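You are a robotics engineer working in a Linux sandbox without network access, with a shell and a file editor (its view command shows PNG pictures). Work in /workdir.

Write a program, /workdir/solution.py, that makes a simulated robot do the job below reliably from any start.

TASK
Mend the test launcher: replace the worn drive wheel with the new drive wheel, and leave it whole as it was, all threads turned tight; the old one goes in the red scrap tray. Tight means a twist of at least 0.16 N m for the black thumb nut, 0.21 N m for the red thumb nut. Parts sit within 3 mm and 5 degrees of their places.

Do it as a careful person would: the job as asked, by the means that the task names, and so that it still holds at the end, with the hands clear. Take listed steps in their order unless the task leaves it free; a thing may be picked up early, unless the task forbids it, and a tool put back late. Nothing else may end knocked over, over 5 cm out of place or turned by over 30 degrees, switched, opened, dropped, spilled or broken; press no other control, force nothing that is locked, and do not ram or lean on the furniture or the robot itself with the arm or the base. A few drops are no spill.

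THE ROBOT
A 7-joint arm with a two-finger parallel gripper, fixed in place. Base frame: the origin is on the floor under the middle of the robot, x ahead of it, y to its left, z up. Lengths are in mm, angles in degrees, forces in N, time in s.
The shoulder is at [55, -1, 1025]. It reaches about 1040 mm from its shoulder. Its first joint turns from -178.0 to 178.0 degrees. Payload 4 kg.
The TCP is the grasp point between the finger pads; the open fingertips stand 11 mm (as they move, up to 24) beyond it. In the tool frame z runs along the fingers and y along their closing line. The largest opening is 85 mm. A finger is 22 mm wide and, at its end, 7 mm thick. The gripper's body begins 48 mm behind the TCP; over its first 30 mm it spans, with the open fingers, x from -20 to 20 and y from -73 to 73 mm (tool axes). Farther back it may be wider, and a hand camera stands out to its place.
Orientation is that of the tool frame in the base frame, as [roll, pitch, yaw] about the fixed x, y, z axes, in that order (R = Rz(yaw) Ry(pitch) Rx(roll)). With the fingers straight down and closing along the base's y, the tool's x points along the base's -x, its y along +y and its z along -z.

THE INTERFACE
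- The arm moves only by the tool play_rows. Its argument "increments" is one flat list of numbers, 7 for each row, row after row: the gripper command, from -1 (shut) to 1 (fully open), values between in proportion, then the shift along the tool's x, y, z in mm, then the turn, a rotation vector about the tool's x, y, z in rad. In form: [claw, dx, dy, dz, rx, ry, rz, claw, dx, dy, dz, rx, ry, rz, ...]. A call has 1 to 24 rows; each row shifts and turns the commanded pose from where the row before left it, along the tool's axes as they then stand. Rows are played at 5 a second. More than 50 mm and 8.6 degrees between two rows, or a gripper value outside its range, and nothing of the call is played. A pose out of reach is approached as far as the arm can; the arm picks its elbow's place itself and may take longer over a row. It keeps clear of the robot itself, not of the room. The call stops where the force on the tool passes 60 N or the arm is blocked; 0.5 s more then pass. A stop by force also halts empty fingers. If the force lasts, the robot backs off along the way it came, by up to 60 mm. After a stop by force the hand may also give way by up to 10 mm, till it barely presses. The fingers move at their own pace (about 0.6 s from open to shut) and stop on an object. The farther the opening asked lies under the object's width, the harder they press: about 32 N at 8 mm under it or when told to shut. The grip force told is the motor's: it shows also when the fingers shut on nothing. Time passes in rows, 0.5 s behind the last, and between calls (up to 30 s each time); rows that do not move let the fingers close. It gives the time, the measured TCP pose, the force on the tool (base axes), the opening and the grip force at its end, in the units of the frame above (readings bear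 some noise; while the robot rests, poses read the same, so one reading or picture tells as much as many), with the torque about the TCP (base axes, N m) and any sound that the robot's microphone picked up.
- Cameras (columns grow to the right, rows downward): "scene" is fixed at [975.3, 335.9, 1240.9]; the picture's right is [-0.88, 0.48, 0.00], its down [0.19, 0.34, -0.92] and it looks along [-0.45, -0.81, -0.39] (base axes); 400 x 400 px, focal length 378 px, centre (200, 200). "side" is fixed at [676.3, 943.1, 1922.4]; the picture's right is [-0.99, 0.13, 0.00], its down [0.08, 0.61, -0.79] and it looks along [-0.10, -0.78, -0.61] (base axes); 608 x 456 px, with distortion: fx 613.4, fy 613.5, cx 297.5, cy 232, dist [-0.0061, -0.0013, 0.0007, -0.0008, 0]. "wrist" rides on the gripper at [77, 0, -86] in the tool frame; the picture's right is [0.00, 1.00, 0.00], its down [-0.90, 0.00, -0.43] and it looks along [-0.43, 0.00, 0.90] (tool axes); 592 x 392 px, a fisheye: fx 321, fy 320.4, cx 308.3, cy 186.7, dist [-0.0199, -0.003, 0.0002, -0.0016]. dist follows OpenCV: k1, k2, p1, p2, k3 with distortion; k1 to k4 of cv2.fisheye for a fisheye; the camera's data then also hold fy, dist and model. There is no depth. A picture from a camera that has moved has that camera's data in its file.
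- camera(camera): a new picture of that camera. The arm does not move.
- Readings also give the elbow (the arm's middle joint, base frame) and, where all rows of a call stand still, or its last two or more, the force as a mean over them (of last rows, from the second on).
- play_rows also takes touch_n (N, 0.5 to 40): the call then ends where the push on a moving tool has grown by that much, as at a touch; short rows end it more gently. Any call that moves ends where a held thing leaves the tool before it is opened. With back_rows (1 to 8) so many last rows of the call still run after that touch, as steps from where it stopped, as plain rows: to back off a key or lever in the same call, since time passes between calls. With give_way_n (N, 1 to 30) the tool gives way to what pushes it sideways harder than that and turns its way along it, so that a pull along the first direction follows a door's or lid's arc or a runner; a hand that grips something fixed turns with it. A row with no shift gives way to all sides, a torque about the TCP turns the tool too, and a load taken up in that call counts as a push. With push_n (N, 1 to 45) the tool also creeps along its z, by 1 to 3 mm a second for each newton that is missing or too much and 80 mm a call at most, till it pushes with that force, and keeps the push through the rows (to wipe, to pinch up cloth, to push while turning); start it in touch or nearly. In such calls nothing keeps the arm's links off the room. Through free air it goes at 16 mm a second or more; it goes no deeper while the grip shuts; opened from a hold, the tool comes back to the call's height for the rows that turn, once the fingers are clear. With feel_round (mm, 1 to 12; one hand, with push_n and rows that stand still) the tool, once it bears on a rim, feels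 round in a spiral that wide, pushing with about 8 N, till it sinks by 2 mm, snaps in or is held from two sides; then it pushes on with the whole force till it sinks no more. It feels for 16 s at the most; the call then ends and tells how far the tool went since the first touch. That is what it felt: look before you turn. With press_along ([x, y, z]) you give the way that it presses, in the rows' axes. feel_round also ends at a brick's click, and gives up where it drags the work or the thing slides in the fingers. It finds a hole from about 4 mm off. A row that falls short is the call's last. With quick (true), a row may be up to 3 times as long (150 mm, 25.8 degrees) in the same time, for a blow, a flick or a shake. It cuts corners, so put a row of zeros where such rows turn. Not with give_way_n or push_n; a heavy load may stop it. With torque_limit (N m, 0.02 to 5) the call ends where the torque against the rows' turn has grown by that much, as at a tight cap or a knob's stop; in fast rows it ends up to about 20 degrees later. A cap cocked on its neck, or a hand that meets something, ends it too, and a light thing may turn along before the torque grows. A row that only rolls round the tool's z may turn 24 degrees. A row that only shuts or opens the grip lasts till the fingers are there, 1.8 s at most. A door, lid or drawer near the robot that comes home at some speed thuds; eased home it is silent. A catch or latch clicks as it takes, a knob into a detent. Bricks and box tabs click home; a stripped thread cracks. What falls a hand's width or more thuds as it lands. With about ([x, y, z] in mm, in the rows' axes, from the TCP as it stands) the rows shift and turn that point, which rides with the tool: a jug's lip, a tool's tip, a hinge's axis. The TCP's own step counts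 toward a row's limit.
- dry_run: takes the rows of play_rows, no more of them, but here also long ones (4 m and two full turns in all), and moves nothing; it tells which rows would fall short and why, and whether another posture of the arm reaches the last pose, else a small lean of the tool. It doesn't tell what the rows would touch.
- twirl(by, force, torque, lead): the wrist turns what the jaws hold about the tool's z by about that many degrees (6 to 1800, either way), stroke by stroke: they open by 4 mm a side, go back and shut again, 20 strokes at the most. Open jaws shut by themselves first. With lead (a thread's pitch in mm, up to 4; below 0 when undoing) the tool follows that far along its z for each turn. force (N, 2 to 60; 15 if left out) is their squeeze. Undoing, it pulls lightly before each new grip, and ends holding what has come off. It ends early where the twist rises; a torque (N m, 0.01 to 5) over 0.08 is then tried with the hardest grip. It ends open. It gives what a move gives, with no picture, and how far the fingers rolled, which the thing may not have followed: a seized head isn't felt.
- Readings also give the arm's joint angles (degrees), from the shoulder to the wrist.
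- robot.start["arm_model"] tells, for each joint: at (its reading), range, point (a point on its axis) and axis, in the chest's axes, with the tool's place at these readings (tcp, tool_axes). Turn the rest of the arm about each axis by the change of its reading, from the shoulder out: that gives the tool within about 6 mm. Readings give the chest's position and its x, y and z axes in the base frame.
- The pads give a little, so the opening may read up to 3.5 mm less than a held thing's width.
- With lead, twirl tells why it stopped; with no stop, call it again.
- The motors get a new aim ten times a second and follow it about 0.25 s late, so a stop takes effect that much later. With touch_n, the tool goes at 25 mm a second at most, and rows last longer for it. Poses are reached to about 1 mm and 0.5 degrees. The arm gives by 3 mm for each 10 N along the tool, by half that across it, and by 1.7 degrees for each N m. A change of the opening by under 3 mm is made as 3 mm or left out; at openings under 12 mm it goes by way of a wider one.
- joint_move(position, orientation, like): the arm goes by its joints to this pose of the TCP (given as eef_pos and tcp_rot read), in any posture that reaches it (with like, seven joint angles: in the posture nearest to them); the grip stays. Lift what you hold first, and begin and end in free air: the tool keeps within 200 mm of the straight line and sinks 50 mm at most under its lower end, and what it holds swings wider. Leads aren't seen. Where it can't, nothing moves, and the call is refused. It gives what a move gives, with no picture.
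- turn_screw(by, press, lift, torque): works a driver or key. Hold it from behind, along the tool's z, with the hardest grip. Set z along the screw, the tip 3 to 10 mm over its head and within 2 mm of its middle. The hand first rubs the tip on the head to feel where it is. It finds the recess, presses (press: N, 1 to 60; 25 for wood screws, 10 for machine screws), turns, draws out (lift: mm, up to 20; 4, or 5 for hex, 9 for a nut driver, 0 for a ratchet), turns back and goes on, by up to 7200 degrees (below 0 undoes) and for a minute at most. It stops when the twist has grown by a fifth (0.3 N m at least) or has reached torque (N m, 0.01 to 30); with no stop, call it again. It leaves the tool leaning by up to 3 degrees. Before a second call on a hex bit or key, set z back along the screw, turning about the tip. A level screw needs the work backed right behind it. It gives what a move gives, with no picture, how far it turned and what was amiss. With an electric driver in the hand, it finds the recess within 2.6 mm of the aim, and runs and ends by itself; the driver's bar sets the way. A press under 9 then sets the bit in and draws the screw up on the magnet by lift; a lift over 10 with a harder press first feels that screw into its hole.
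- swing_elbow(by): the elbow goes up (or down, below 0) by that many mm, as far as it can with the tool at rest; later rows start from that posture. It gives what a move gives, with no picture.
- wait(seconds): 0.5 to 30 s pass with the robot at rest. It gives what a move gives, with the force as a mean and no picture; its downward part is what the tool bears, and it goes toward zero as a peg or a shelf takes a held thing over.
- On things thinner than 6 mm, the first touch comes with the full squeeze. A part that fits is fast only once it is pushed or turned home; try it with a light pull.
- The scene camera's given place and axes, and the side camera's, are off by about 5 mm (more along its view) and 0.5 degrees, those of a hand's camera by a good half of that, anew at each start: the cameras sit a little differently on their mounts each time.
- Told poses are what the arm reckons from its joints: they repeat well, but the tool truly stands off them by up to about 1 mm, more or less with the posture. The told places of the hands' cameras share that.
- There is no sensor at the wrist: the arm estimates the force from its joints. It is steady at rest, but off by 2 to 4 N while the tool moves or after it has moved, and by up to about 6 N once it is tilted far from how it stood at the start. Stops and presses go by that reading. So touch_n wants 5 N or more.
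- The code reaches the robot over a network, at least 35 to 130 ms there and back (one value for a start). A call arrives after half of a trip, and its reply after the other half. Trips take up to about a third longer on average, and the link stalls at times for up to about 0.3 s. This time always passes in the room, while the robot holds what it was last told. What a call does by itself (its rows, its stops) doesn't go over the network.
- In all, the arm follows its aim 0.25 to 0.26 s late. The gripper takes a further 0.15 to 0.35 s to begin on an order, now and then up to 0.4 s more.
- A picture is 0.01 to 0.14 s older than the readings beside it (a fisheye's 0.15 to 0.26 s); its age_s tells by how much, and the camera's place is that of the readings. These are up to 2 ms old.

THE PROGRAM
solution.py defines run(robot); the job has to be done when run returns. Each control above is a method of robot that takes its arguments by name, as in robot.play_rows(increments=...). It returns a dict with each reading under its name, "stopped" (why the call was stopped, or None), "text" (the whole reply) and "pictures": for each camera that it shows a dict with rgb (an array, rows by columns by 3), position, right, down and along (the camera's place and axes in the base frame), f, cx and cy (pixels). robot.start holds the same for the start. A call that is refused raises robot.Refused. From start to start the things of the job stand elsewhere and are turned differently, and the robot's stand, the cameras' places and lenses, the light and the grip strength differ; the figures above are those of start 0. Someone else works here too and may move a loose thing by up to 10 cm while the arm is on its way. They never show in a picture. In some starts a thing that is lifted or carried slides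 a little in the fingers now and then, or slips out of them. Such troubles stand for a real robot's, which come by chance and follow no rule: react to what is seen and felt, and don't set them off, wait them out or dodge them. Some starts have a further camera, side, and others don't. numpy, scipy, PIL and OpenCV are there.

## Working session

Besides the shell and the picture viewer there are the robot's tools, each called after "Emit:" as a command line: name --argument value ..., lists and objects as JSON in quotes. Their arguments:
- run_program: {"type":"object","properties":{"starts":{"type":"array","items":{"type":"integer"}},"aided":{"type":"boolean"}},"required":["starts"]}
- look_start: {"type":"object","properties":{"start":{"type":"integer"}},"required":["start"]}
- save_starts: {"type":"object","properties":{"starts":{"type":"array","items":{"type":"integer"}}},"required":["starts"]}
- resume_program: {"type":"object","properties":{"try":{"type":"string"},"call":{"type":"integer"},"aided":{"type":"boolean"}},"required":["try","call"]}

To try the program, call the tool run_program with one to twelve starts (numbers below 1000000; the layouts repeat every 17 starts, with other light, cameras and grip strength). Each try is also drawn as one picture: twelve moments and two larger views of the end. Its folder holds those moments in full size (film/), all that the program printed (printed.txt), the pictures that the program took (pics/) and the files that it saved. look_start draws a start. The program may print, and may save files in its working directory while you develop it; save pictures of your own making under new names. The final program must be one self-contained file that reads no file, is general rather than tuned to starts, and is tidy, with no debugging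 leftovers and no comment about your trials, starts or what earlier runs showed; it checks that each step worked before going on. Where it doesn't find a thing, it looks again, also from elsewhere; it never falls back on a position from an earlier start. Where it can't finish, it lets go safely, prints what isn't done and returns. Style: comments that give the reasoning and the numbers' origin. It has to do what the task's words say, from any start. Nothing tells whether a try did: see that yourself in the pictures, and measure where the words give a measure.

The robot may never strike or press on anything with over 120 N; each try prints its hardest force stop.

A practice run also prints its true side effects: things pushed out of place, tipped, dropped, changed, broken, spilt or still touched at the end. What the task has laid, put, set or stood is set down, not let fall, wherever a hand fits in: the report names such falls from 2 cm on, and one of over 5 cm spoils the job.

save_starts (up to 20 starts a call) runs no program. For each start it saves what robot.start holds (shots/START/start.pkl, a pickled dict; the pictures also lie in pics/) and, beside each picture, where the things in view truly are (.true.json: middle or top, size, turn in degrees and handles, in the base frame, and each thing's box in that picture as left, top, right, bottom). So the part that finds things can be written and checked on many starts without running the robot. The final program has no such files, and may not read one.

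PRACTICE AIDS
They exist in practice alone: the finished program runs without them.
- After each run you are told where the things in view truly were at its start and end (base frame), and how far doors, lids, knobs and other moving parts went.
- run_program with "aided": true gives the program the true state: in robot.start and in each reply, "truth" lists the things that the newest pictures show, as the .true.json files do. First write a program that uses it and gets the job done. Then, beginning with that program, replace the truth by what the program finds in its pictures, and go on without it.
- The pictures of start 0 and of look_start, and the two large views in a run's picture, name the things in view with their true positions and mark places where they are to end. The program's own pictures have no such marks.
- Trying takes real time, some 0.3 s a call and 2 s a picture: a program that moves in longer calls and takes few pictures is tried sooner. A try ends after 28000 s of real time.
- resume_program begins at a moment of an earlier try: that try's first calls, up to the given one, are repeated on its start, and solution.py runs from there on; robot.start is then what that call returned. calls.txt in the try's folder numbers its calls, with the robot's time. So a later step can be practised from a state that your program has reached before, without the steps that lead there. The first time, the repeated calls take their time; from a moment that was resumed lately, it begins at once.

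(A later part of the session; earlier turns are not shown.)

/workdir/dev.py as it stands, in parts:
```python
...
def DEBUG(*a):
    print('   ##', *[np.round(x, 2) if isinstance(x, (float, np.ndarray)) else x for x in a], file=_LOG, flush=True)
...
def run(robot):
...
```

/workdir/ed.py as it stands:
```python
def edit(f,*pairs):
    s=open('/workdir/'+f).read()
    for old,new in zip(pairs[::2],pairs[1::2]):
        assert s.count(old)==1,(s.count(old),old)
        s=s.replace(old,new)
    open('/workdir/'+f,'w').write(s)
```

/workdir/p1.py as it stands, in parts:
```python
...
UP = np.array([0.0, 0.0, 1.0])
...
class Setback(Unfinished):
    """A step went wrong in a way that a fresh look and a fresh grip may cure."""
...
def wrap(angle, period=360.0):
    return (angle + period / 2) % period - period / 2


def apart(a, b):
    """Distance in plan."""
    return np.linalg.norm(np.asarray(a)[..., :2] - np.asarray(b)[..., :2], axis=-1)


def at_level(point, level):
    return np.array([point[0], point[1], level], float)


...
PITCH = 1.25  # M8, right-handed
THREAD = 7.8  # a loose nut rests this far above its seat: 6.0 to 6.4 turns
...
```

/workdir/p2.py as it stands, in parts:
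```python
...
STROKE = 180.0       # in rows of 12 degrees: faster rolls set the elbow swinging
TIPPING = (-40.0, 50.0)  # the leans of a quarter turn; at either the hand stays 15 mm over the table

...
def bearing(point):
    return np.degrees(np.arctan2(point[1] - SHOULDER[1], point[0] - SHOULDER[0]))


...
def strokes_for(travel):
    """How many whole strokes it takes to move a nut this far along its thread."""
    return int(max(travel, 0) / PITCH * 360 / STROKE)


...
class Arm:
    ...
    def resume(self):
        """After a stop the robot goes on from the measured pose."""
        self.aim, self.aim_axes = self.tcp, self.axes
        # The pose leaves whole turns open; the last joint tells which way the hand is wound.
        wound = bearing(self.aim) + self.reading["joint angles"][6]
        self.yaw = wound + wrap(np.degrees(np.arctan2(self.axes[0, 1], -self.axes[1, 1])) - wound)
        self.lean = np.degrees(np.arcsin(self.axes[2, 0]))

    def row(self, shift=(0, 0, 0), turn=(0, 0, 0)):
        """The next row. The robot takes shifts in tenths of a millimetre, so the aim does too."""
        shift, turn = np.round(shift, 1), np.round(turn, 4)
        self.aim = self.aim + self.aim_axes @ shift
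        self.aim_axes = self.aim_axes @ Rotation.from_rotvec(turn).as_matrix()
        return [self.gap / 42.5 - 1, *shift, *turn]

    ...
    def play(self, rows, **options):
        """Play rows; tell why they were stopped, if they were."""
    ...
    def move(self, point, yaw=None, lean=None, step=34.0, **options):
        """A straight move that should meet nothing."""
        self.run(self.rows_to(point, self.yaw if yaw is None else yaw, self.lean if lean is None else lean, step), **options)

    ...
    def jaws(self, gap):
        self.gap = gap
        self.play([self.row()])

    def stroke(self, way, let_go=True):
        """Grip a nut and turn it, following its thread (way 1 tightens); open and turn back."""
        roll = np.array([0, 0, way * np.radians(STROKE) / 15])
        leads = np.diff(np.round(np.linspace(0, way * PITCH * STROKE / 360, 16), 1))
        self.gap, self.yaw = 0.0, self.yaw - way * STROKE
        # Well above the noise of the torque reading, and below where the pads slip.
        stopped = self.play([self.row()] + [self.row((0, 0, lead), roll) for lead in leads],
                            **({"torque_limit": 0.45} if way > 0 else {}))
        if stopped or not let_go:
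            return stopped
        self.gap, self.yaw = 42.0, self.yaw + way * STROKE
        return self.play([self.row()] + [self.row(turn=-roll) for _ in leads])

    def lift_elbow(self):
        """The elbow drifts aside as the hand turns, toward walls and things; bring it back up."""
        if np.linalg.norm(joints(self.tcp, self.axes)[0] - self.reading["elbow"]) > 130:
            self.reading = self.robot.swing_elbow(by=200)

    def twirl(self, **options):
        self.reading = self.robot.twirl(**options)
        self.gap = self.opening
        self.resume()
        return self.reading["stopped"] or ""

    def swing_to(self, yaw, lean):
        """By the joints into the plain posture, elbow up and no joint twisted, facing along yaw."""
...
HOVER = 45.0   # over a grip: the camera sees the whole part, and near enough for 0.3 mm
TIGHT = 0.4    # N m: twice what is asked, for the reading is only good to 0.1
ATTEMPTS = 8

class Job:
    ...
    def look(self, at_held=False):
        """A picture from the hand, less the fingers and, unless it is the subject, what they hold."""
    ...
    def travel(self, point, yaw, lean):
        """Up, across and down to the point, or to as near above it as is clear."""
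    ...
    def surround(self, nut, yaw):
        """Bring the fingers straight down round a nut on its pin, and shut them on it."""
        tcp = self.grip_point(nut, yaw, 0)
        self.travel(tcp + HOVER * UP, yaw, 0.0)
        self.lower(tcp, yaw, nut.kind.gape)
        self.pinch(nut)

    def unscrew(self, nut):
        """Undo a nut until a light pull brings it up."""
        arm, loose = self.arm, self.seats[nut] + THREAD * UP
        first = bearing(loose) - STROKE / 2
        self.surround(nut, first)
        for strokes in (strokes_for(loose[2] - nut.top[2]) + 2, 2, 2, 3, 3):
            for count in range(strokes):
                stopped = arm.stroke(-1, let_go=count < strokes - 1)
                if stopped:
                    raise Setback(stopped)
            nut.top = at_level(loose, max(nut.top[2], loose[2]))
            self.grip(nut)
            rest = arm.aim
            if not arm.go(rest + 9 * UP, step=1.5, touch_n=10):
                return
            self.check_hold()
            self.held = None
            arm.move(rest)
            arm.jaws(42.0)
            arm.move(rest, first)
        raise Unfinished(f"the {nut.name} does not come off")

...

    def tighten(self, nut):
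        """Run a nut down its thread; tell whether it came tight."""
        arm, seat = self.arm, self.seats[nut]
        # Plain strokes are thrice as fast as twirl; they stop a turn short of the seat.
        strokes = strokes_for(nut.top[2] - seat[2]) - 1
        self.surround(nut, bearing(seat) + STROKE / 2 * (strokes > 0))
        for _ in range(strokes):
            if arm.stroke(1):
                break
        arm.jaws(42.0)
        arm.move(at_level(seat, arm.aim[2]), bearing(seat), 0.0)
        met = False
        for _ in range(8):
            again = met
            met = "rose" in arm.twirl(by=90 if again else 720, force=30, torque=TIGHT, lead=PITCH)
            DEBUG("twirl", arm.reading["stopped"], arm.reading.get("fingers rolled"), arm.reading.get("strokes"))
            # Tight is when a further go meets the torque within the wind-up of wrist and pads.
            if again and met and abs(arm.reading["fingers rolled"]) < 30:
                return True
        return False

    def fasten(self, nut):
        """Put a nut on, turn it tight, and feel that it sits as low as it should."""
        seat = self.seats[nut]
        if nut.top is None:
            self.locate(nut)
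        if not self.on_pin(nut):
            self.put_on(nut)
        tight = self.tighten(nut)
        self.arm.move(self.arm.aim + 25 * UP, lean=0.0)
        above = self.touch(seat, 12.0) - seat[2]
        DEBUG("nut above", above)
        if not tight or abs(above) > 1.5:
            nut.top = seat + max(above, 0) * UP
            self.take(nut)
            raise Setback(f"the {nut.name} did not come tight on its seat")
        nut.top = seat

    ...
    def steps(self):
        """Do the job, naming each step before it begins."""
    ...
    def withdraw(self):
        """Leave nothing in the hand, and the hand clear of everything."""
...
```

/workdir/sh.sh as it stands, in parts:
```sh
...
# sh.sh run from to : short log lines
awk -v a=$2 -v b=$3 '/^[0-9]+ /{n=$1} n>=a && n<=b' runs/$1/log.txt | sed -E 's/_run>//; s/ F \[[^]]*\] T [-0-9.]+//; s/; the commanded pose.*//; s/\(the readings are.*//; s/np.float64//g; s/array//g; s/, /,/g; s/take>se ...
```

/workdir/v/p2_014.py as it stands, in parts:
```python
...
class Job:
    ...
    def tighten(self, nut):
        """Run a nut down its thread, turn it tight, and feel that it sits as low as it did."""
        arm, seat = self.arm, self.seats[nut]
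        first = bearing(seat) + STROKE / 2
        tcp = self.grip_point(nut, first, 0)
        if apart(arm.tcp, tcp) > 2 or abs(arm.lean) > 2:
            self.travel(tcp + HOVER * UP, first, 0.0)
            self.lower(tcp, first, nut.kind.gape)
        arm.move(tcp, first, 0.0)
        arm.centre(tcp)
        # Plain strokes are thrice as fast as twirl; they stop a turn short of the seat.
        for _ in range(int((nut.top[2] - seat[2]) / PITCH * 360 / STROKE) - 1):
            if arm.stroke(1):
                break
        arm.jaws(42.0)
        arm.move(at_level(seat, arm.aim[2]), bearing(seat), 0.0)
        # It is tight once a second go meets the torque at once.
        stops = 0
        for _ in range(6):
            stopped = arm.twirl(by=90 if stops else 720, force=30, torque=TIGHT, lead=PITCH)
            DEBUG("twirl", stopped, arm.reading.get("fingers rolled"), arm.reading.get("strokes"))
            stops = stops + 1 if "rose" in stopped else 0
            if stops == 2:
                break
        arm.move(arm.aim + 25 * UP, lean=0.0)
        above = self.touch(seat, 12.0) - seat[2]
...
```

```bash
cd /workdir && grep -n "unscrew" runs/033_start117/log.txt | head -2 | cut -c1-170
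```

```text
61:47 t73 _run>remove>take>seize>unscrew>surround>travel 6  p [523.4, -312.0, 927.8] r [-180, 0, -124] F [0, 0, 1] T -0.1 el [334, -81, 1334] j [-15, 42, 37, 73, -25, 72,
62:48 t74 _run>remove>take>seize>unscrew>surround>lower>jaws 1  p [523.6, -312.4, 927.5] r [-180, 0, -124] F [-1, -1, 1] T -0.12 el [334, -80, 1334] j [-15, 42, 37, 73, -
```

Emit:
resume_program --try "033_start117" --call 40 --aided true

```text
start 117: the program ran to its end; ended at 271 s after 137 calls; force stops 0; side effects: none; picture: runs/036_start117/film.png
truly, at the start (base frame, mm): wheel guard middle [453.0, -382.0, 860.0], turned -135.0 degrees; drive wheel middle [482.0, -353.0, 814.0], turned -135.0 degrees; drive wheel middle [145.0, -535.0, 751.0], turned -95.0 degrees; black thumb nut middle [482.0, -353.0, 833.0], turned -135.0 degrees; red thumb nut middle [523.0, -311.0, 863.0], turned -135.0 degrees; red thumb nut middle [382.0, -453.0, 863.0], turned -135.0 degrees; worn drive wheel middle [424.0, -411.0, 814.0], turned -135.0 degrees; red scrap tray top [587.0, -177.0, 743.0], turned -135.0 degrees
truly, at the end (base frame, mm): wheel guard middle [453.0, -382.0, 860.0], turned -135.0 degrees; drive wheel middle [482.0, -353.0, 814.0], turned -135.0 degrees; drive wheel middle [145.0, -535.0, 751.0], turned -95.0 degrees; black thumb nut middle [482.0, -353.0, 833.0], turned -135.0 degrees; red thumb nut middle [523.0, -311.0, 863.0], turned -122.0 degrees; red thumb nut middle [382.0, -453.0, 863.0], turned -124.0 degrees; worn drive wheel middle [424.0, -411.0, 814.0], turned -135.0 degrees; red scrap tray top [587.0, -177.0, 743.0], turned -135.0 degrees; leaflet middle [744.0, -523.0, 873.0], turned -146.0 degrees; scrap tray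 middle [587.0, -177.0, 755.0], turned -135.0 degrees
NUT [ 523.  -311.   870.5] -135.0 open 27.7 36.2
  0.3 0/0.16 0/-0.24 1/-0.01 1/0.13 1/0.08 2/0.11 2/0.19 2/0.01 3/0.19 3/-0.06 3/-0.05 3/0.02
  -10 -6/-0.24/27.7 -15/0.43/27.7 -24/0.54/28.1 -33/0.83/28.1 -36/0.44/29.2 -36/0.33/30.0 -36/0.30/29.6 -36/-0.13/28.5 -37/0.49/28.5 -38/0.47/29.6
  2 -37/0.22 -36/0.47 -35/0.58 -33/0.50 -31/0.72 -29/0.46 -27/0.39 -25/0.55 -23/0.44 -21/0.45 -19/0.56 -17/0.29 -15/0.45 -13/0.05 -10/0.04 -8/0.24 -6/0.12 -4/-0.09 -2/-0.15 0/-0.03 3/0.20 5/0.15 7/0.05 9/0.06 11/0.12 13/0.08
NUT [ 382.  -453.   870.5] -135.0 open 27.7 35.3
  0.3 0/0.02 0/-0.04 1/0.15 1/-0.04 1/-0.16 2/-0.10 2/0.01 2/0.09 2/0.03 3/0.20 3/-0.04 3/-0.16
  -10 -7/0.22/27.7 -16/0.47/27.7 -25/0.34/28.1 -33/0.74/28.1 -37/0.59/29.2 -37/0.34/29.6 -38/0.22/29.6 -38/0.12/28.5 -38/0.77/28.1 -39/0.50/29.2
  2 -38/0.18 -37/0.40 -36/0.64 -35/0.78 -33/0.74 -31/0.21 -29/0.37 -27/0.35 -25/0.64 -23/0.58 -21/0.33 -19/0.09 -17/0.34 -14/0.36 -12/0.44 -10/0.35 -8/0.12 -6/0.28 -3/0.22 -1/0.03 1/0.12 3/-0.09 5/0.13 7/0.05 9/-0.01 11/0.12
```

```bash
cd /workdir && python3 - <<'E'
from ed import edit
edit('p2.py', '''    def lift_elbow(self):''', '''    def wring(self):
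        """Turn a nut on by a stroke, in short steps; tell whether it stood fast and the pads slipped.

        The torque reading is too noisy to tell 0.2 N m from none. But to ride up from the nut's
        flats onto its corners takes the pads 0.5 N m or more, and widens the opening by 2 mm.
        """
        self.jaws(FINGER_TIGHT)
        narrowest = self.opening
        for _ in range(int(STROKE / 10)):
            self.move(self.aim - PITCH * 10 / 360 * UP, self.yaw - 10)
            DEBUG("wring", self.opening, self.reading["finger_force"], self.reading["wrist_torque"][2])
            narrowest = min(narrowest, self.opening)
            if self.opening > narrowest + 1.3:
                return True
        return False

    def lift_elbow(self):''',
'''    def twirl(self, **options):
        self.reading = self.robot.twirl(**options)
        self.gap = self.opening
        self.resume()
        return self.reading["stopped"] or ""

''', '',
'''TIPPING = (-40.0''', '''FINGER_TIGHT = 24.0  # an opening 4 mm under a nut's flats: three quarters of the full squeeze
TIPPING = (-40.0''',
'''TIGHT = 0.4    # N m: twice what is asked, for the reading is only good to 0.1
''', '',
'''        # Plain strokes are thrice as fast as twirl; they stop a turn short of the seat.
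        strokes = strokes_for(nut.top[2] - seat[2]) - 1
        self.surround(nut, bearing(seat) + STROKE / 2 * (strokes > 0))
        for _ in range(strokes):
            if arm.stroke(1):
                break
        arm.jaws(42.0)
        arm.move(at_level(seat, arm.aim[2]), bearing(seat), 0.0)
        met = False
        for _ in range(8):
            again = met
            met = "rose" in arm.twirl(by=90 if again else 720, force=30, torque=TIGHT, lead=PITCH)
            DEBUG("twirl", arm.reading["stopped"], arm.reading.get("fingers rolled"), arm.reading.get("strokes"))
            # Tight is when a further go meets the torque within the wind-up of wrist and pads.
            if again and met and abs(arm.reading["fingers rolled"]) < 30:
                return True
        return False
''', '''        first = bearing(seat) + STROKE / 2
        self.surround(nut, first)
        # The fast strokes end half a turn or more short of the seat.
        for _ in range(strokes_for(nut.top[2] - seat[2]) - 1):
            if arm.stroke(1):
                break
        # A nut whose thread took late, or whose strokes were cut short, may need them all anew.
        for _ in range(strokes_for(THREAD) + 2):
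            arm.jaws(42.0)
            arm.move(at_level(seat, arm.aim[2]), first, 0.0)
            if arm.wring():
                arm.jaws(42.0)
                return True
        return False
''')
E
cat > e6.py <<'E'

def true_yaw(r, at):
    ts = [t for t in r.get('truth', []) if 'nut' in t['name'] and apart(t['centre'], at) < 5]
    return ts[0]['yaw'] if ts else None
def measure(job, nut):
    """further angle at the full squeeze, then fast slipping, then the loosening curve"""
    arm = job.arm
    job.travel(nut.top + 60 * UP, bearing(nut.top), 0.0); job.look()
    arm.jaws(50.0)
    y0 = true_yaw(arm.reading, nut.top)
    Y = lambda: wrap(true_yaw(arm.reading, nut.top) - y0, 180)
    near = bearing(nut.top) + 60
    job.surround(nut, near + wrap(y0 + 22.5 - near, 45))
    f, ts, heard = arm.reading['finger_force'], [], ''
    for i in range(12):
        arm.yaw += 0.3; arm.play([arm.row(turn=(0, 0, -np.radians(0.3)))]); ts.append(-arm.reading['wrist_torque'][2])
    for i in range(8):
        arm.move(arm.aim, arm.yaw - 10); heard += 'CRACK' * ('crack' in arm.reading['text'])
    a = Y()
    arm.move(arm.aim, arm.yaw - 80); heard += 'CRACK' * ('crack' in arm.reading['text'])
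    print('NUT', nut.name, 'yaw', y0, 'full grip', f, 'undo plateau %.2f' % np.mean(ts[4:]), 'further', a, Y(), heard)
    arm.jaws(42.0); arm.move(arm.aim + 30 * UP)
def _run(robot):
    job = Job(robot)
    for step in job.steps():
        if 'fit the guard' in step:
            for nut in job.black_nuts: measure(job, nut)
    for nut in job.red_nuts: measure(job, nut)
    job.withdraw()
E
cat p1.py p2.py dev.py e6.py > solution.py; python3 -c "import ast;ast.parse(open('solution.py').read())"; grep -n "TIGHT\|twirl" p2.py
```

```text
14:FINGER_TIGHT = 24.0  # an opening 4 mm under a nut's flats: three quarters of the full squeeze
214:        self.jaws(FINGER_TIGHT)
```

Emit:
run_program --starts '[117,113,120,104]' --aided true

```text
start 117: the program ran to its end; ended at 1330 s after 768 calls; force stops 0; side effects: none; picture: runs/037_start117/film.png
truly, at the start (base frame, mm): wheel guard middle [453.0, -382.0, 860.0], turned -135.0 degrees; drive wheel middle [482.0, -353.0, 814.0], turned -135.0 degrees; drive wheel middle [145.0, -535.0, 751.0], turned -95.0 degrees; black thumb nut middle [482.0, -353.0, 833.0], turned -135.0 degrees; red thumb nut middle [523.0, -311.0, 863.0], turned -135.0 degrees; red thumb nut middle [382.0, -453.0, 863.0], turned -135.0 degrees; worn drive wheel middle [424.0, -411.0, 814.0], turned -135.0 degrees; red scrap tray top [587.0, -177.0, 743.0], turned -135.0 degrees
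truly, at the end (base frame, mm): wheel guard middle [454.0, -382.0, 860.0], turned -135.0 degrees; drive wheel middle [482.0, -353.0, 814.0], turned -135.0 degrees; drive wheel middle [423.0, -411.0, 814.0], turned -66.0 degrees; black thumb nut middle [482.0, -353.0, 833.0], turned -135.0 degrees; red thumb nut middle [523.0, -311.0, 863.0], turned -133.0 degrees; black thumb nut middle [424.0, -411.0, 833.0], turned -156.0 degrees; red thumb nut middle [382.0, -453.0, 863.0], turned -149.0 degrees; worn drive wheel middle [587.0, -176.0, 755.0], turned -179.0 degrees; red scrap tray top [587.0, -177.0, 743.0], turned -135.0 degrees; leaflet middle [744.0, -523.0, 873.0], turned -146.0 degrees
NUT black nut yaw -135.0 full grip 35.5 undo plateau 0.27 further 0.0 0.0 
NUT black nut yaw -156.0 full grip 35.8 undo plateau 0.32 further 0.0 0.0 
NUT red nut yaw -102.0 full grip 35.6 undo plateau -0.04 further -30.0 -31.0 
NUT red nut yaw -130.0 full grip 36.2 undo plateau 0.25 further -18.0 -19.0

start 113: the program ran to its end; ended at 1394 s after 747 calls; force stops 0; side effects: none; picture: runs/037_start113/film.png
truly, at the start (base frame, mm): wheel guard middle [523.0, -453.0, 860.0], turned -135.0 degrees; drive wheel middle [552.0, -424.0, 814.0], turned -135.0 degrees; drive wheel middle [357.0, -475.0, 751.0], turned 130.0 degrees; red thumb nut middle [594.0, -382.0, 863.0], turned -135.0 degrees; red thumb nut middle [452.0, -523.0, 863.0], turned -135.0 degrees; worn drive wheel middle [494.0, -482.0, 814.0], turned -135.0 degrees; red scrap tray top [658.0, -248.0, 743.0], turned -135.0 degrees; scrap tray middle [658.0, -248.0, 755.0], turned -135.0 degrees
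truly, at the end (base frame, mm): wheel guard middle [523.0, -453.0, 860.0], turned -135.0 degrees; drive wheel middle [552.0, -424.0, 814.0], turned -135.0 degrees; drive wheel middle [494.0, -482.0, 814.0], turned 100.0 degrees; red thumb nut middle [594.0, -382.0, 863.0], turned 119.0 degrees; red thumb nut middle [452.0, -523.0, 863.0], turned -164.0 degrees; worn drive wheel middle [657.0, -248.0, 755.0], turned -180.0 degrees; red scrap tray top [658.0, -248.0, 743.0], turned -135.0 degrees; leaflet middle [635.0, -747.0, 873.0], turned -153.0 degrees; scrap tray middle [658.0, -248.0, 755.0], turned -135.0 degrees
NUT black nut yaw -135.0 full grip 44.7 undo plateau 0.16 further 0.0 0.0 
NUT black nut yaw -176.0 full grip 45.0 undo plateau 0.24 further 0.0 0.0 
NUT red nut yaw 145.0 full grip 45.1 undo plateau 0.03 further -25.0 -26.0 
NUT red nut yaw -138.0 full grip 45.0 undo plateau 0.13 further -25.0 -26.0

start 120: the program ran to its end; ended at 1366 s after 742 calls; force stops 0; side effects: none; picture: runs/037_start120/film.png
truly, at the start (base frame, mm): wheel guard middle [523.0, -382.0, 860.0], turned -135.0 degrees; drive wheel middle [552.0, -353.0, 814.0], turned -135.0 degrees; drive wheel middle [353.0, -525.0, 751.0], turned 78.0 degrees; black thumb nut middle [552.0, -353.0, 833.0], turned -135.0 degrees; red thumb nut middle [594.0, -311.0, 863.0], turned -135.0 degrees; black thumb nut middle [494.0, -411.0, 833.0], turned -135.0 degrees; red thumb nut middle [452.0, -453.0, 863.0], turned -135.0 degrees; worn drive wheel middle [494.0, -411.0, 814.0], turned -135.0 degrees; red scrap tray top [658.0, -177.0, 743.0], turned -135.0 degrees
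truly, at the end (base frame, mm): wheel guard middle [523.0, -381.0, 860.0], turned -135.0 degrees; drive wheel middle [552.0, -353.0, 814.0], turned -135.0 degrees; drive wheel middle [494.0, -411.0, 814.0], turned 138.0 degrees; black thumb nut middle [552.0, -353.0, 833.0], turned -135.0 degrees; red thumb nut middle [594.0, -311.0, 863.0], turned 100.0 degrees; black thumb nut middle [494.0, -411.0, 833.0], turned -138.0 degrees; red thumb nut middle [452.0, -453.0, 863.0], turned 177.0 degrees; worn drive wheel middle [658.0, -176.0, 755.0], turned 150.0 degrees; red scrap tray top [658.0, -177.0, 743.0], turned -135.0 degrees; leaflet middle [603.0, -578.0, 873.0], turned -126.0 degrees
NUT black nut yaw -135.0 full grip 41.5 undo plateau 0.04 further 0.0 0.0 
NUT black nut yaw -138.0 full grip 41.8 undo plateau 0.13 further 0.0 0.0 
NUT red nut yaw 132.0 full grip 41.5 undo plateau 0.17 further -32.0 -32.0 
NUT red nut yaw -157.0 full grip 41.7 undo plateau 0.07 further -25.0 -26.0

start 104: the program ran to its end; ended at 1482 s after 814 calls; force stops 0; side effects: none; picture: runs/037_start104/film.png
truly, at the start (base frame, mm): wheel guard middle [488.0, -488.0, 860.0], turned -135.0 degrees; drive wheel middle [517.0, -459.0, 814.0], turned -135.0 degrees; drive wheel middle [281.0, -554.0, 751.0], turned 163.0 degrees; red thumb nut middle [559.0, -417.0, 863.0], turned -135.0 degrees; black thumb nut middle [459.0, -517.0, 833.0], turned -135.0 degrees; red thumb nut middle [417.0, -559.0, 863.0], turned -135.0 degrees; worn drive wheel middle [459.0, -517.0, 814.0], turned -135.0 degrees; red scrap tray top [634.0, -383.0, 747.0], turned 135.0 degrees
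truly, at the end (base frame, mm): wheel guard middle [488.0, -487.0, 860.0], turned -135.0 degrees; drive wheel middle [517.0, -459.0, 814.0], turned -135.0 degrees; drive wheel middle [459.0, -517.0, 814.0], turned 162.0 degrees; red thumb nut middle [559.0, -417.0, 863.0], turned 164.0 degrees; red thumb nut middle [417.0, -559.0, 863.0], turned 161.0 degrees; worn drive wheel middle [635.0, -382.0, 759.0], turned -120.0 degrees; red scrap tray top [634.0, -383.0, 747.0], turned 135.0 degrees; scrap tray middle [635.0, -382.0, 759.0], turned 135.0 degrees; leaflet middle [774.0, -605.0, 873.0], turned -152.0 degrees
NUT black nut yaw -135.0 full grip 35.5 undo plateau 0.16 further 0.0 0.0 
NUT black nut yaw -142.0 full grip 35.9 undo plateau 0.18 further 0.0 0.0 
Trying again: the guard stops 3 mm off its place.
Trying again: the red nut has shifted in the fingers.
NUT red nut yaw -164.0 full grip 35.5 undo plateau 0.07 further -32.0 -33.0 
NUT red nut yaw -176.0 full grip 35.3 undo plateau 0.03 further -22.0 -23.0
```

```bash
cd /workdir && for s in 117 113 104; do echo == $s; python3 - $s <<'E'
import sys,re
L=open('/workdir/runs/037_start%s/log.txt'%sys.argv[1]).read().splitlines()
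cur=[]
for l in L:
    if '## wring' in l: cur.append('/'.join(l.split()[2:]))
    elif '## nut above' in l:
        print(len(cur),' '.join(cur[-9:]),l.strip()); cur=[]
E
done; grep -n -B22 -A3 "3 mm off" runs/037_start104/log.txt | sed -E 's/_run>//; s/; the commanded pose.*//; s/, /,/g; s/ el \[[^]]*\]//; s/ j \[[^]]*\]//' | cut -c1-190
```

```text
== 117
20 27.7/17.4/-0.07 27.7/17.4/0.02 27.7/17.4/0.03 27.7/16.6/0.11 27.7/17.8/0.07 27.7/17.6/0.24 28.5/18.3/0.36 29.6/20.7/0.23 30.0/21.7/0.23 ## nut above 0.3
5 30.0/22.0/0.17 28.9/18.1/-0.12 28.1/20.1/0.29 29.2/23.3/0.22 30.0/21.8/0.22 ## nut above 0.1
20 27.7/16.8/0.04 27.7/17.5/0.08 27.7/17.4/-0.06 27.7/17.9/-0.07 27.7/17.6/-0.06 27.7/17.6/0.16 28.1/17.9/0.35 29.2/21.2/0.42 30.0/20.1/0.11 ## nut above 0.0
20 27.7/17.2/-0.09 27.7/17.0/0.01 27.7/17.8/0.01 27.7/17.4/-0.13 27.7/17.4/0.05 27.7/17.7/0.13 27.7/17.7/0.21 28.1/18.0/0.13 29.6/22.4/0.21 ## nut above -0.3
== 113
21 27.7/17.1/0.06 27.7/17.5/0.17 27.7/17.4/0.11 27.7/17.9/0.07 27.7/17.8/0.19 27.7/17.7/0.14 27.7/17.2/0.27 28.4/19.5/0.42 29.5/23.9/0.26 ## nut above 0.4
4 29.5/26.0/0.21 28.8/21.3/-0.01 28.1/19.2/0.33 29.5/24.6/0.24 ## nut above 0.5
21 27.7/18.0/-0.01 27.7/17.7/0.14 27.7/17.9/0.13 27.7/17.3/0.11 27.7/18.1/0.12 27.7/17.5/0.0 27.7/17.4/0.19 28.1/17.7/0.33 29.2/21.5/0.35 ## nut above -0.1
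21 27.7/17.0/0.05 27.7/17.8/0.17 27.7/18.4/0.13 27.7/17.9/0.08 27.7/17.3/0.21 27.7/18.1/-0.05 27.7/17.5/0.31 28.1/18.4/0.39 29.5/23.5/0.27 ## nut above 0.0
== 104
22 30.0/21.4/0.07 30.0/20.8/0.17 30.0/20.7/0.14 30.0/21.1/0.19 28.9/17.5/0.06 27.6/17.3/0.24 27.6/17.0/0.18 28.9/19.9/0.39 30.0/20.9/0.28 ## nut above 0.2
4 29.6/19.9/0.17 27.9/18.8/0.03 28.9/21.0/0.36 30.0/21.3/0.25 ## nut above 0.3
21 27.6/17.4/-0.12 27.6/17.2/0.1 27.6/16.7/0.06 27.6/17.3/0.01 27.6/17.0/0.11 27.6/17.4/0.27 27.9/17.5/0.39 28.9/21.2/0.4 30.0/20.5/0.18 ## nut above -0.1
20 27.9/17.4/0.04 27.9/17.5/0.13 27.9/17.6/0.06 27.9/17.3/0.04 27.9/17.8/-0.01 27.9/18.0/0.12 27.9/17.3/0.29 28.3/19.4/0.31 29.6/22.6/0.41 ## nut above -0.1
540-   ## way 0 6
541-463 t906 put_on>carry_over>travel 3  p [455.8,-352.3,852.3] r [-180,0,-135] F [0,-1,-1] T -0.06 op 14.0  
542-464 t908 put_on>carry_over>travel 5  p [487.0,-488.9,927.5] r [-180,0,-135] F [0,0,-2] T 0.01 op 14.0  
543-465 t909 put_on>check_lie>look 2  p [487.1,-488.5,927.5] r [-180,0,-135] F [0,0,-2] T 0.02 op 14.0  
544-466 camera put_on>check_lie>look
545-   ## fit 466 check_lie yellow 228 from [ 487.28 -488.69  900.56] d [-1.7 -1.5  0. ] dyaw 0.1 e 0.55 c 0.96
546-467 t910 put_on 1  p [487.6,-489.1,910.1] r [-180,0,-135] F [0,-1,0] T -0.08 op 14.0  
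547-468 t911 put_on>centre 1  p [487.9,-489.0,909.1] r [180,0,-135] F [0,0,-1] T -0.1 op 14.0  
548-469 t912 put_on>centre 1  p [488.1,-488.0,909.9] r [-180,0,-135] F [0,0,-1] T -0.08 op 14.0  
549-470 t912 put_on>centre 1  p [487.3,-487.5,909.7] r [-180,0,-135] F [1,0,-1] T -0.03 op 14.0  
550-471 t913 put_on>centre 1  p [487.1,-488.7,909.2] r [180,0,-135] F [0,1,0] T -0.04 op 14.0  
551-472 t917 put_on>feel_down 18 {'touch_n': 7} p [487.4,-489.4,886.1] r [-180,0,-135] F [0,-1,1] T 0.09 op 14.0 stopped in row 16: the force on the tool changed by as much as was asked
552-   ## above 3.4
553-473 t934 put_on 5 {'push_n': 8,'feel_round': 5} p [488.1,-487.5,885.9] r [-180,0,-134] F [-8,-3,7] T -0.25 op 14.0  
554-474 t935 put_on 1  p [488.3,-487.8,886.0] r [180,0,-134] F [-8,-4,5] T -0.22 op 14.0  
555-475 t936 put_on>feel_down 7 {'touch_n': 7} p [488.3,-487.8,886.0] r [180,0,-134] F [0,-1,-1] T 0.04 op 14.0 stopped in row 4: the force on the tool changed by as much as was asked
556-   ## above 3.3
557-476 t954 put_on 5 {'push_n': 8,'feel_round': 5} p [486.2,-489.5,885.3] r [-180,0,-133] F [0,-4,5] T -0.69 op 14.4  
558-477 t955 put_on 1  p [486.4,-489.5,885.3] r [-180,0,-133] F [-1,-4,4] T -0.75 op 14.4  
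559-478 t956 put_on>feel_down 7 {'touch_n': 7} p [486.5,-489.4,885.3] r [-180,0,-134] F [0,0,0] T -0.15 op 14.4 stopped in row 5: the force on the tool changed by as much as was asked
560-   ## above 2.61
561-479 t958 put_on 7 {'touch_n': 25} p [486.7,-489.7,909.5] r [-180,0,-133] F [0,-1,-1] T -0.08 op 14.0  
562:>>> Trying again: the guard stops 3 mm off its place.
563-   ## way 0 6
564-480 t960 park>carry_over>travel 1  p [486.8,-489.5,918.7] r [180,0,-133] F [0,-1,-1] T 0.06 op 14.0  
565-481 t961 park>carry_over>travel 5  p [463.0,-332.5,843.0] r [180,0,-133] F [1,0,0] T 0.06 op 14.0  
```

```bash
cd /workdir && python3 - <<'E'
from ed import edit
s=open('p2.py').read()
a=s.index('    def wring(self):'); b=s.index('    def lift_elbow(self):')
s=s[:a]+'''    def wring(self):
        """Turn a nut on by a stroke, in short steps; tell whether it stood fast and the pads slipped.

        The torque reading is too noisy to tell 0.2 N m from none. But when the pads ride up from
        the nut's flats onto its corners, the opening grows by 2 mm, and that takes about 0.8 N m.
        """
        self.jaws(0.0)
        narrowest = self.opening
        for _ in range(int(STROKE / 10)):
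            self.move(self.aim, self.yaw - 10)
            DEBUG("wring", self.opening, self.reading["finger_force"], self.reading["wrist_torque"][2])
            narrowest = min(narrowest, self.opening)
            if self.opening > narrowest + 1.3:
                return True
        return False

'''+s[b:]
a=s.index('    def tighten(self, nut):'); b=s.index('    def fasten(self, nut):')
s=s[:a]+'''    def tighten(self, nut):
        """Run a nut down its thread and turn it finger-tight; tell whether it came so."""
        arm, travel = self.arm, nut.top[2] - self.seats[nut][2]
        first = bearing(nut.top) + STROKE / 2
        self.surround(nut, first)
        seated = arm.aim - travel * UP
        for _ in range(strokes_for(travel)):
            arm.stroke(1)
        # As a rule one stroke more is enough, but the thread may have taken late.
        for _ in range(strokes_for(THREAD)):
            tight = arm.wring()
            arm.jaws(NUT_CLEAR)
            if tight:
                return True
            arm.move(seated, first)
        return False

'''+s[b:]
open('p2.py','w').write(s)
edit('p2.py',
'''FINGER_TIGHT = 24.0  # an opening 4 mm under a nut's flats: three quarters of the full squeeze
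''', '''NUT_CLEAR = 42.0     # the opening at which the fingers turn freely round a nut
''',
'''        # Well above the noise of the torque reading, and below where the pads slip.
        stopped = self.play([self.row()] + [self.row((0, 0, lead), roll) for lead in leads],
                            **({"torque_limit": 0.45} if way > 0 else {}))
        if stopped or not let_go:
            return stopped
        self.gap, self.yaw = 42.0, self.yaw + way * STROKE
        return self.play([self.row()] + [self.row(turn=-roll) for _ in leads])
''', '''        self.run([self.row()] + [self.row((0, 0, lead), roll) for lead in leads])
        if let_go:
            self.gap, self.yaw = NUT_CLEAR, self.yaw + way * STROKE
            self.run([self.row()] + [self.row(turn=-roll) for _ in leads])
''',
'''                stopped = arm.stroke(-1, let_go=count < strokes - 1)
                if stopped:
                    raise Setback(stopped)
''', '''                arm.stroke(-1, let_go=count < strokes - 1)
''',
'''            arm.jaws(42.0)
            arm.move(rest, first)''', '''            arm.jaws(NUT_CLEAR)
            arm.move(rest, first)''')
E
grep -n "42\.0" p2.py; grep -h "tighten>stroke\|unscrew>stroke" runs/02[4-9]*/log.txt runs/03[37]*/log.txt | grep -c "stopped"; grep -h "stroke" runs/02[4-9]*/log.txt runs/03[37]*/log.txt | grep "stopped" | cut -c1-60,200-330 | head
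cat p1.py p2.py dev.py e6.py > solution.py; python3 -c "import ast;ast.parse(open('solution.py').read())"
```

```text
14:NUT_CLEAR = 42.0     # the opening at which the fingers turn freely round a nut
1
538 t1270 fasten>tighten>stroke 16 {'torque_limit': 0.45} p : the torque grew by the amount asked; the commanded pose is now the measured one 
```

Emit:
run_program --starts '[113,131,132,133,134,135]' --aided true

```text
start 113: the program ran to its end; ended at 1331 s after 699 calls; force stops 0; side effects: none; picture: runs/038_start113/film.png
truly, at the start (base frame, mm): wheel guard middle [523.0, -453.0, 860.0], turned -135.0 degrees; drive wheel middle [552.0, -424.0, 814.0], turned -135.0 degrees; drive wheel middle [357.0, -475.0, 751.0], turned 130.0 degrees; red thumb nut middle [594.0, -382.0, 863.0], turned -135.0 degrees; red thumb nut middle [452.0, -523.0, 863.0], turned -135.0 degrees; worn drive wheel middle [494.0, -482.0, 814.0], turned -135.0 degrees; red scrap tray top [658.0, -248.0, 743.0], turned -135.0 degrees; scrap tray middle [658.0, -248.0, 755.0], turned -135.0 degrees
truly, at the end (base frame, mm): wheel guard middle [523.0, -454.0, 860.0], turned -135.0 degrees; drive wheel middle [552.0, -424.0, 814.0], turned -135.0 degrees; drive wheel middle [494.0, -482.0, 814.0], turned 99.0 degrees; black thumb nut middle [552.0, -424.0, 833.0], turned -135.0 degrees; red thumb nut middle [594.0, -382.0, 863.0], turned -166.0 degrees; red thumb nut middle [452.0, -523.0, 863.0], turned 148.0 degrees; worn drive wheel middle [658.0, -249.0, 755.0], turned -179.0 degrees; red scrap tray top [658.0, -248.0, 743.0], turned -135.0 degrees; leaflet middle [635.0, -747.0, 873.0], turned -153.0 degrees; scrap tray middle [658.0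, -248.0, 755.0], turned -135.0 degrees
NUT black nut yaw -135.0 full grip 45.0 undo plateau 0.17 further 0.0 0.0 
NUT black nut yaw -159.0 full grip 44.8 undo plateau 0.26 further 0.0 0.0 
NUT red nut yaw -153.0 full grip 44.8 undo plateau 0.19 further -12.0 -12.0 
NUT red nut yaw 150.0 full grip 44.7 undo plateau 0.05 further -1.0 -2.0

start 131: the program ran to its end; ended at 1322 s after 686 calls; force stops 0; side effects: none; picture: runs/038_start131/film.png
truly, at the start (base frame, mm): wheel guard middle [417.0, -488.0, 860.0], turned -135.0 degrees; drive wheel middle [446.0, -459.0, 814.0], turned -135.0 degrees; drive wheel middle [568.0, -467.0, 751.0], turned -156.0 degrees; black thumb nut middle [446.0, -459.0, 833.0], turned -135.0 degrees; red thumb nut middle [488.0, -417.0, 863.0], turned -135.0 degrees; black thumb nut middle [388.0, -517.0, 833.0], turned -135.0 degrees; red thumb nut middle [346.0, -559.0, 863.0], turned -135.0 degrees; worn drive wheel middle [388.0, -517.0, 814.0], turned -135.0 degrees; red scrap tray top [551.0, -283.0, 743.0], turned -135.0 degrees; scrap tray middle [551.0, -283.0, 755.0], turned -135.0 degrees
truly, at the end (base frame, mm): wheel guard middle [416.0, -488.0, 860.0], turned -135.0 degrees; drive wheel middle [446.0, -459.0, 814.0], turned -135.0 degrees; drive wheel middle [388.0, -517.0, 814.0], turned -155.0 degrees; black thumb nut middle [446.0, -459.0, 833.0], turned -135.0 degrees; red thumb nut middle [488.0, -417.0, 863.0], turned -172.0 degrees; black thumb nut middle [388.0, -517.0, 833.0], turned -97.0 degrees; red thumb nut middle [346.0, -559.0, 863.0], turned -166.0 degrees; worn drive wheel middle [550.0, -282.0, 755.0], turned 136.0 degrees; red scrap tray top [551.0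, -283.0, 743.0], turned -135.0 degrees; leaflet middle [661.0, -668.0, 873.0], turned -130.0 degrees
NUT black nut yaw -135.0 full grip 44.0 undo plateau 0.38 further 0.0 0.0 
NUT black nut yaw -97.0 full grip 44.0 undo plateau 0.32 further 0.0 0.0 
NUT red nut yaw -157.0 full grip 43.4 undo plateau 0.23 further -14.0 -15.0 
NUT red nut yaw -163.0 full grip 44.0 undo plateau 0.10 further -2.0 -3.0

start 132: the program ran to its end; ended at 1302 s after 699 calls; force stops 0; side effects: none; picture: runs/038_start132/film.png
truly, at the start (base frame, mm): wheel guard middle [417.0, -417.0, 860.0], turned -135.0 degrees; drive wheel middle [446.0, -388.0, 814.0], turned -135.0 degrees; drive wheel middle [497.0, -469.0, 751.0], turned -40.0 degrees; black thumb nut middle [446.0, -388.0, 833.0], turned -135.0 degrees; red thumb nut middle [488.0, -347.0, 863.0], turned -135.0 degrees; black thumb nut middle [388.0, -446.0, 833.0], turned -135.0 degrees; red thumb nut middle [346.0, -488.0, 863.0], turned -135.0 degrees; worn drive wheel middle [388.0, -446.0, 814.0], turned -135.0 degrees; red scrap tray top [551.0, -212.0, 743.0], turned -135.0 degrees; scrap tray middle [551.0, -212.0, 755.0], turned -135.0 degrees; used cork middle [688.0, -62.0, 753.0], turned 15.0 degrees; used frame middle [714.0, -56.0, 757.0], turned 15.0 degrees
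truly, at the end (base frame, mm): wheel guard middle [418.0, -417.0, 860.0], turned -135.0 degrees; drive wheel middle [446.0, -388.0, 814.0], turned -135.0 degrees; drive wheel middle [388.0, -446.0, 814.0], turned -10.0 degrees; black thumb nut middle [446.0, -388.0, 833.0], turned -135.0 degrees; red thumb nut middle [488.0, -347.0, 863.0], turned 179.0 degrees; black thumb nut middle [388.0, -446.0, 833.0], turned -81.0 degrees; red thumb nut middle [346.0, -488.0, 863.0], turned -169.0 degrees; worn drive wheel middle [552.0, -213.0, 755.0], turned 165.0 degrees; red scrap tray top [552.0, -212.0, 743.0], turned -135.0 degrees; leaflet middle [654.0, -583.0, 873.0], turned -127.0 degrees
Trying again: the part slipped out.
NUT black nut yaw -135.0 full grip 44.4 undo plateau 0.15 further 0.0 0.0 
NUT black nut yaw -81.0 full grip 44.6 undo plateau 0.19 further -1.0 -1.0 
NUT red nut yaw -167.0 full grip 44.3 undo plateau 0.23 further -13.0 -14.0 
NUT red nut yaw -164.0 full grip 45.1 undo plateau 0.34 further -4.0 -5.0

start 133: the program ran to its end; ended at 1295 s after 681 calls; force stops 0; side effects: none; picture: runs/038_start133/film.png
truly, at the start (base frame, mm): wheel guard middle [488.0, -347.0, 860.0], turned -135.0 degrees; drive wheel middle [517.0, -318.0, 814.0], turned -135.0 degrees; drive wheel middle [460.0, -232.0, 751.0], turned 133.0 degrees; black thumb nut middle [517.0, -318.0, 833.0], turned -135.0 degrees; red thumb nut middle [559.0, -276.0, 863.0], turned -135.0 degrees; black thumb nut middle [459.0, -376.0, 833.0], turned -135.0 degrees; red thumb nut middle [417.0, -417.0, 863.0], turned -135.0 degrees; worn drive wheel middle [459.0, -376.0, 814.0], turned -135.0 degrees; red scrap tray top [639.0, -222.0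, 743.0], turned -82.0 degrees
truly, at the end (base frame, mm): wheel guard middle [488.0, -345.0, 860.0], turned -135.0 degrees; drive wheel middle [517.0, -318.0, 814.0], turned -135.0 degrees; drive wheel middle [459.0, -375.0, 814.0], turned 178.0 degrees; black thumb nut middle [517.0, -318.0, 833.0], turned -135.0 degrees; red thumb nut middle [559.0, -276.0, 863.0], turned 118.0 degrees; black thumb nut middle [459.0, -376.0, 833.0], turned -142.0 degrees; red thumb nut middle [417.0, -417.0, 863.0], turned -152.0 degrees; worn drive wheel middle [639.0, -222.0, 755.0], turned -135.0 degrees; red scrap tray top [640.0, -222.0, 743.0], turned -82.0 degrees; leaflet middle [713.0, -539.0, 873.0], turned -124.0 degrees; scrap tray middle [640.0, -222.0, 755.0], turned -82.0 degrees
NUT black nut yaw -135.0 full grip 44.1 undo plateau 0.18 further 0.0 0.0 
NUT black nut yaw -142.0 full grip 43.5 undo plateau 0.11 further 0.0 0.0 
NUT red nut yaw 135.0 full grip 44.1 undo plateau 0.41 further -16.0 -16.0 
NUT red nut yaw -147.0 full grip 43.3 undo plateau 0.14 further -4.0 -5.0

start 134: the program ran to its end; ended at 1280 s after 681 calls; force stops 0; side effects: none; picture: runs/038_start134/film.png
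truly, at the start (base frame, mm): wheel guard middle [453.0, -382.0, 860.0], turned -135.0 degrees; drive wheel middle [482.0, -353.0, 814.0], turned -135.0 degrees; drive wheel middle [145.0, -535.0, 751.0], turned -95.0 degrees; black thumb nut middle [482.0, -353.0, 833.0], turned -135.0 degrees; red thumb nut middle [523.0, -311.0, 863.0], turned -135.0 degrees; black thumb nut middle [424.0, -411.0, 833.0], turned -135.0 degrees; red thumb nut middle [382.0, -453.0, 863.0], turned -135.0 degrees; worn drive wheel middle [424.0, -411.0, 814.0], turned -135.0 degrees; red scrap tray top [587.0, -177.0, 743.0], turned -135.0 degrees
truly, at the end (base frame, mm): wheel guard middle [453.0, -381.0, 860.0], turned -135.0 degrees; drive wheel middle [482.0, -353.0, 814.0], turned -135.0 degrees; drive wheel middle [423.0, -411.0, 814.0], turned -80.0 degrees; black thumb nut middle [482.0, -353.0, 833.0], turned -135.0 degrees; red thumb nut middle [523.0, -311.0, 863.0], turned -157.0 degrees; black thumb nut middle [424.0, -411.0, 833.0], turned -130.0 degrees; red thumb nut middle [382.0, -453.0, 863.0], turned 156.0 degrees; worn drive wheel middle [586.0, -176.0, 755.0], turned 150.0 degrees; red scrap tray top [587.0, -177.0, 743.0], turned -135.0 degrees; leaflet middle [744.0, -523.0, 873.0], turned -146.0 degrees
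NUT black nut yaw -135.0 full grip 43.2 undo plateau 0.30 further 0.0 0.0 
NUT black nut yaw -130.0 full grip 42.8 undo plateau 0.42 further 0.0 0.0 
NUT red nut yaw -141.0 full grip 43.1 undo plateau 0.40 further -15.0 -16.0 
NUT red nut yaw 161.0 full grip 42.9 undo plateau 0.39 further -4.0 -5.0

start 135: the program ran to its end; ended at 1352 s after 698 calls; force stops 0; side effects: none; picture: runs/038_start135/film.png
truly, at the start (base frame, mm): wheel guard middle [488.0, -488.0, 860.0], turned -135.0 degrees; drive wheel middle [517.0, -459.0, 814.0], turned -135.0 degrees; drive wheel middle [583.0, -581.0, 751.0], turned -124.0 degrees; black thumb nut middle [517.0, -459.0, 833.0], turned -135.0 degrees; red thumb nut middle [559.0, -417.0, 863.0], turned -135.0 degrees; black thumb nut middle [459.0, -517.0, 833.0], turned -135.0 degrees; red thumb nut middle [417.0, -559.0, 863.0], turned -135.0 degrees; worn drive wheel middle [459.0, -517.0, 814.0], turned -135.0 degrees; red scrap tray top [622.0, -283.0, 743.0], turned -135.0 degrees
truly, at the end (base frame, mm): wheel guard middle [486.0, -488.0, 860.0], turned -135.0 degrees; drive wheel middle [517.0, -459.0, 814.0], turned -135.0 degrees; drive wheel middle [459.0, -517.0, 814.0], turned -169.0 degrees; black thumb nut middle [517.0, -459.0, 833.0], turned -135.0 degrees; red thumb nut middle [559.0, -417.0, 863.0], turned -179.0 degrees; black thumb nut middle [459.0, -517.0, 833.0], turned -143.0 degrees; red thumb nut middle [417.0, -559.0, 863.0], turned 149.0 degrees; worn drive wheel middle [623.0, -283.0, 755.0], turned 150.0 degrees; red scrap tray top [623.0, -283.0, 743.0], turned -135.0 degrees; scrap tray middle [623.0, -283.0, 755.0], turned -135.0 degrees
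NUT black nut yaw -135.0 full grip 39.5 undo plateau 0.27 further 0.0 0.0 
NUT black nut yaw -143.0 full grip 39.9 undo plateau 0.38 further 0.0 0.0 
NUT red nut yaw -162.0 full grip 39.7 undo plateau 0.21 further -16.0 -17.0 
NUT red nut yaw 154.0 full grip 40.1 undo plateau 0.16 further -4.0 -5.0
```

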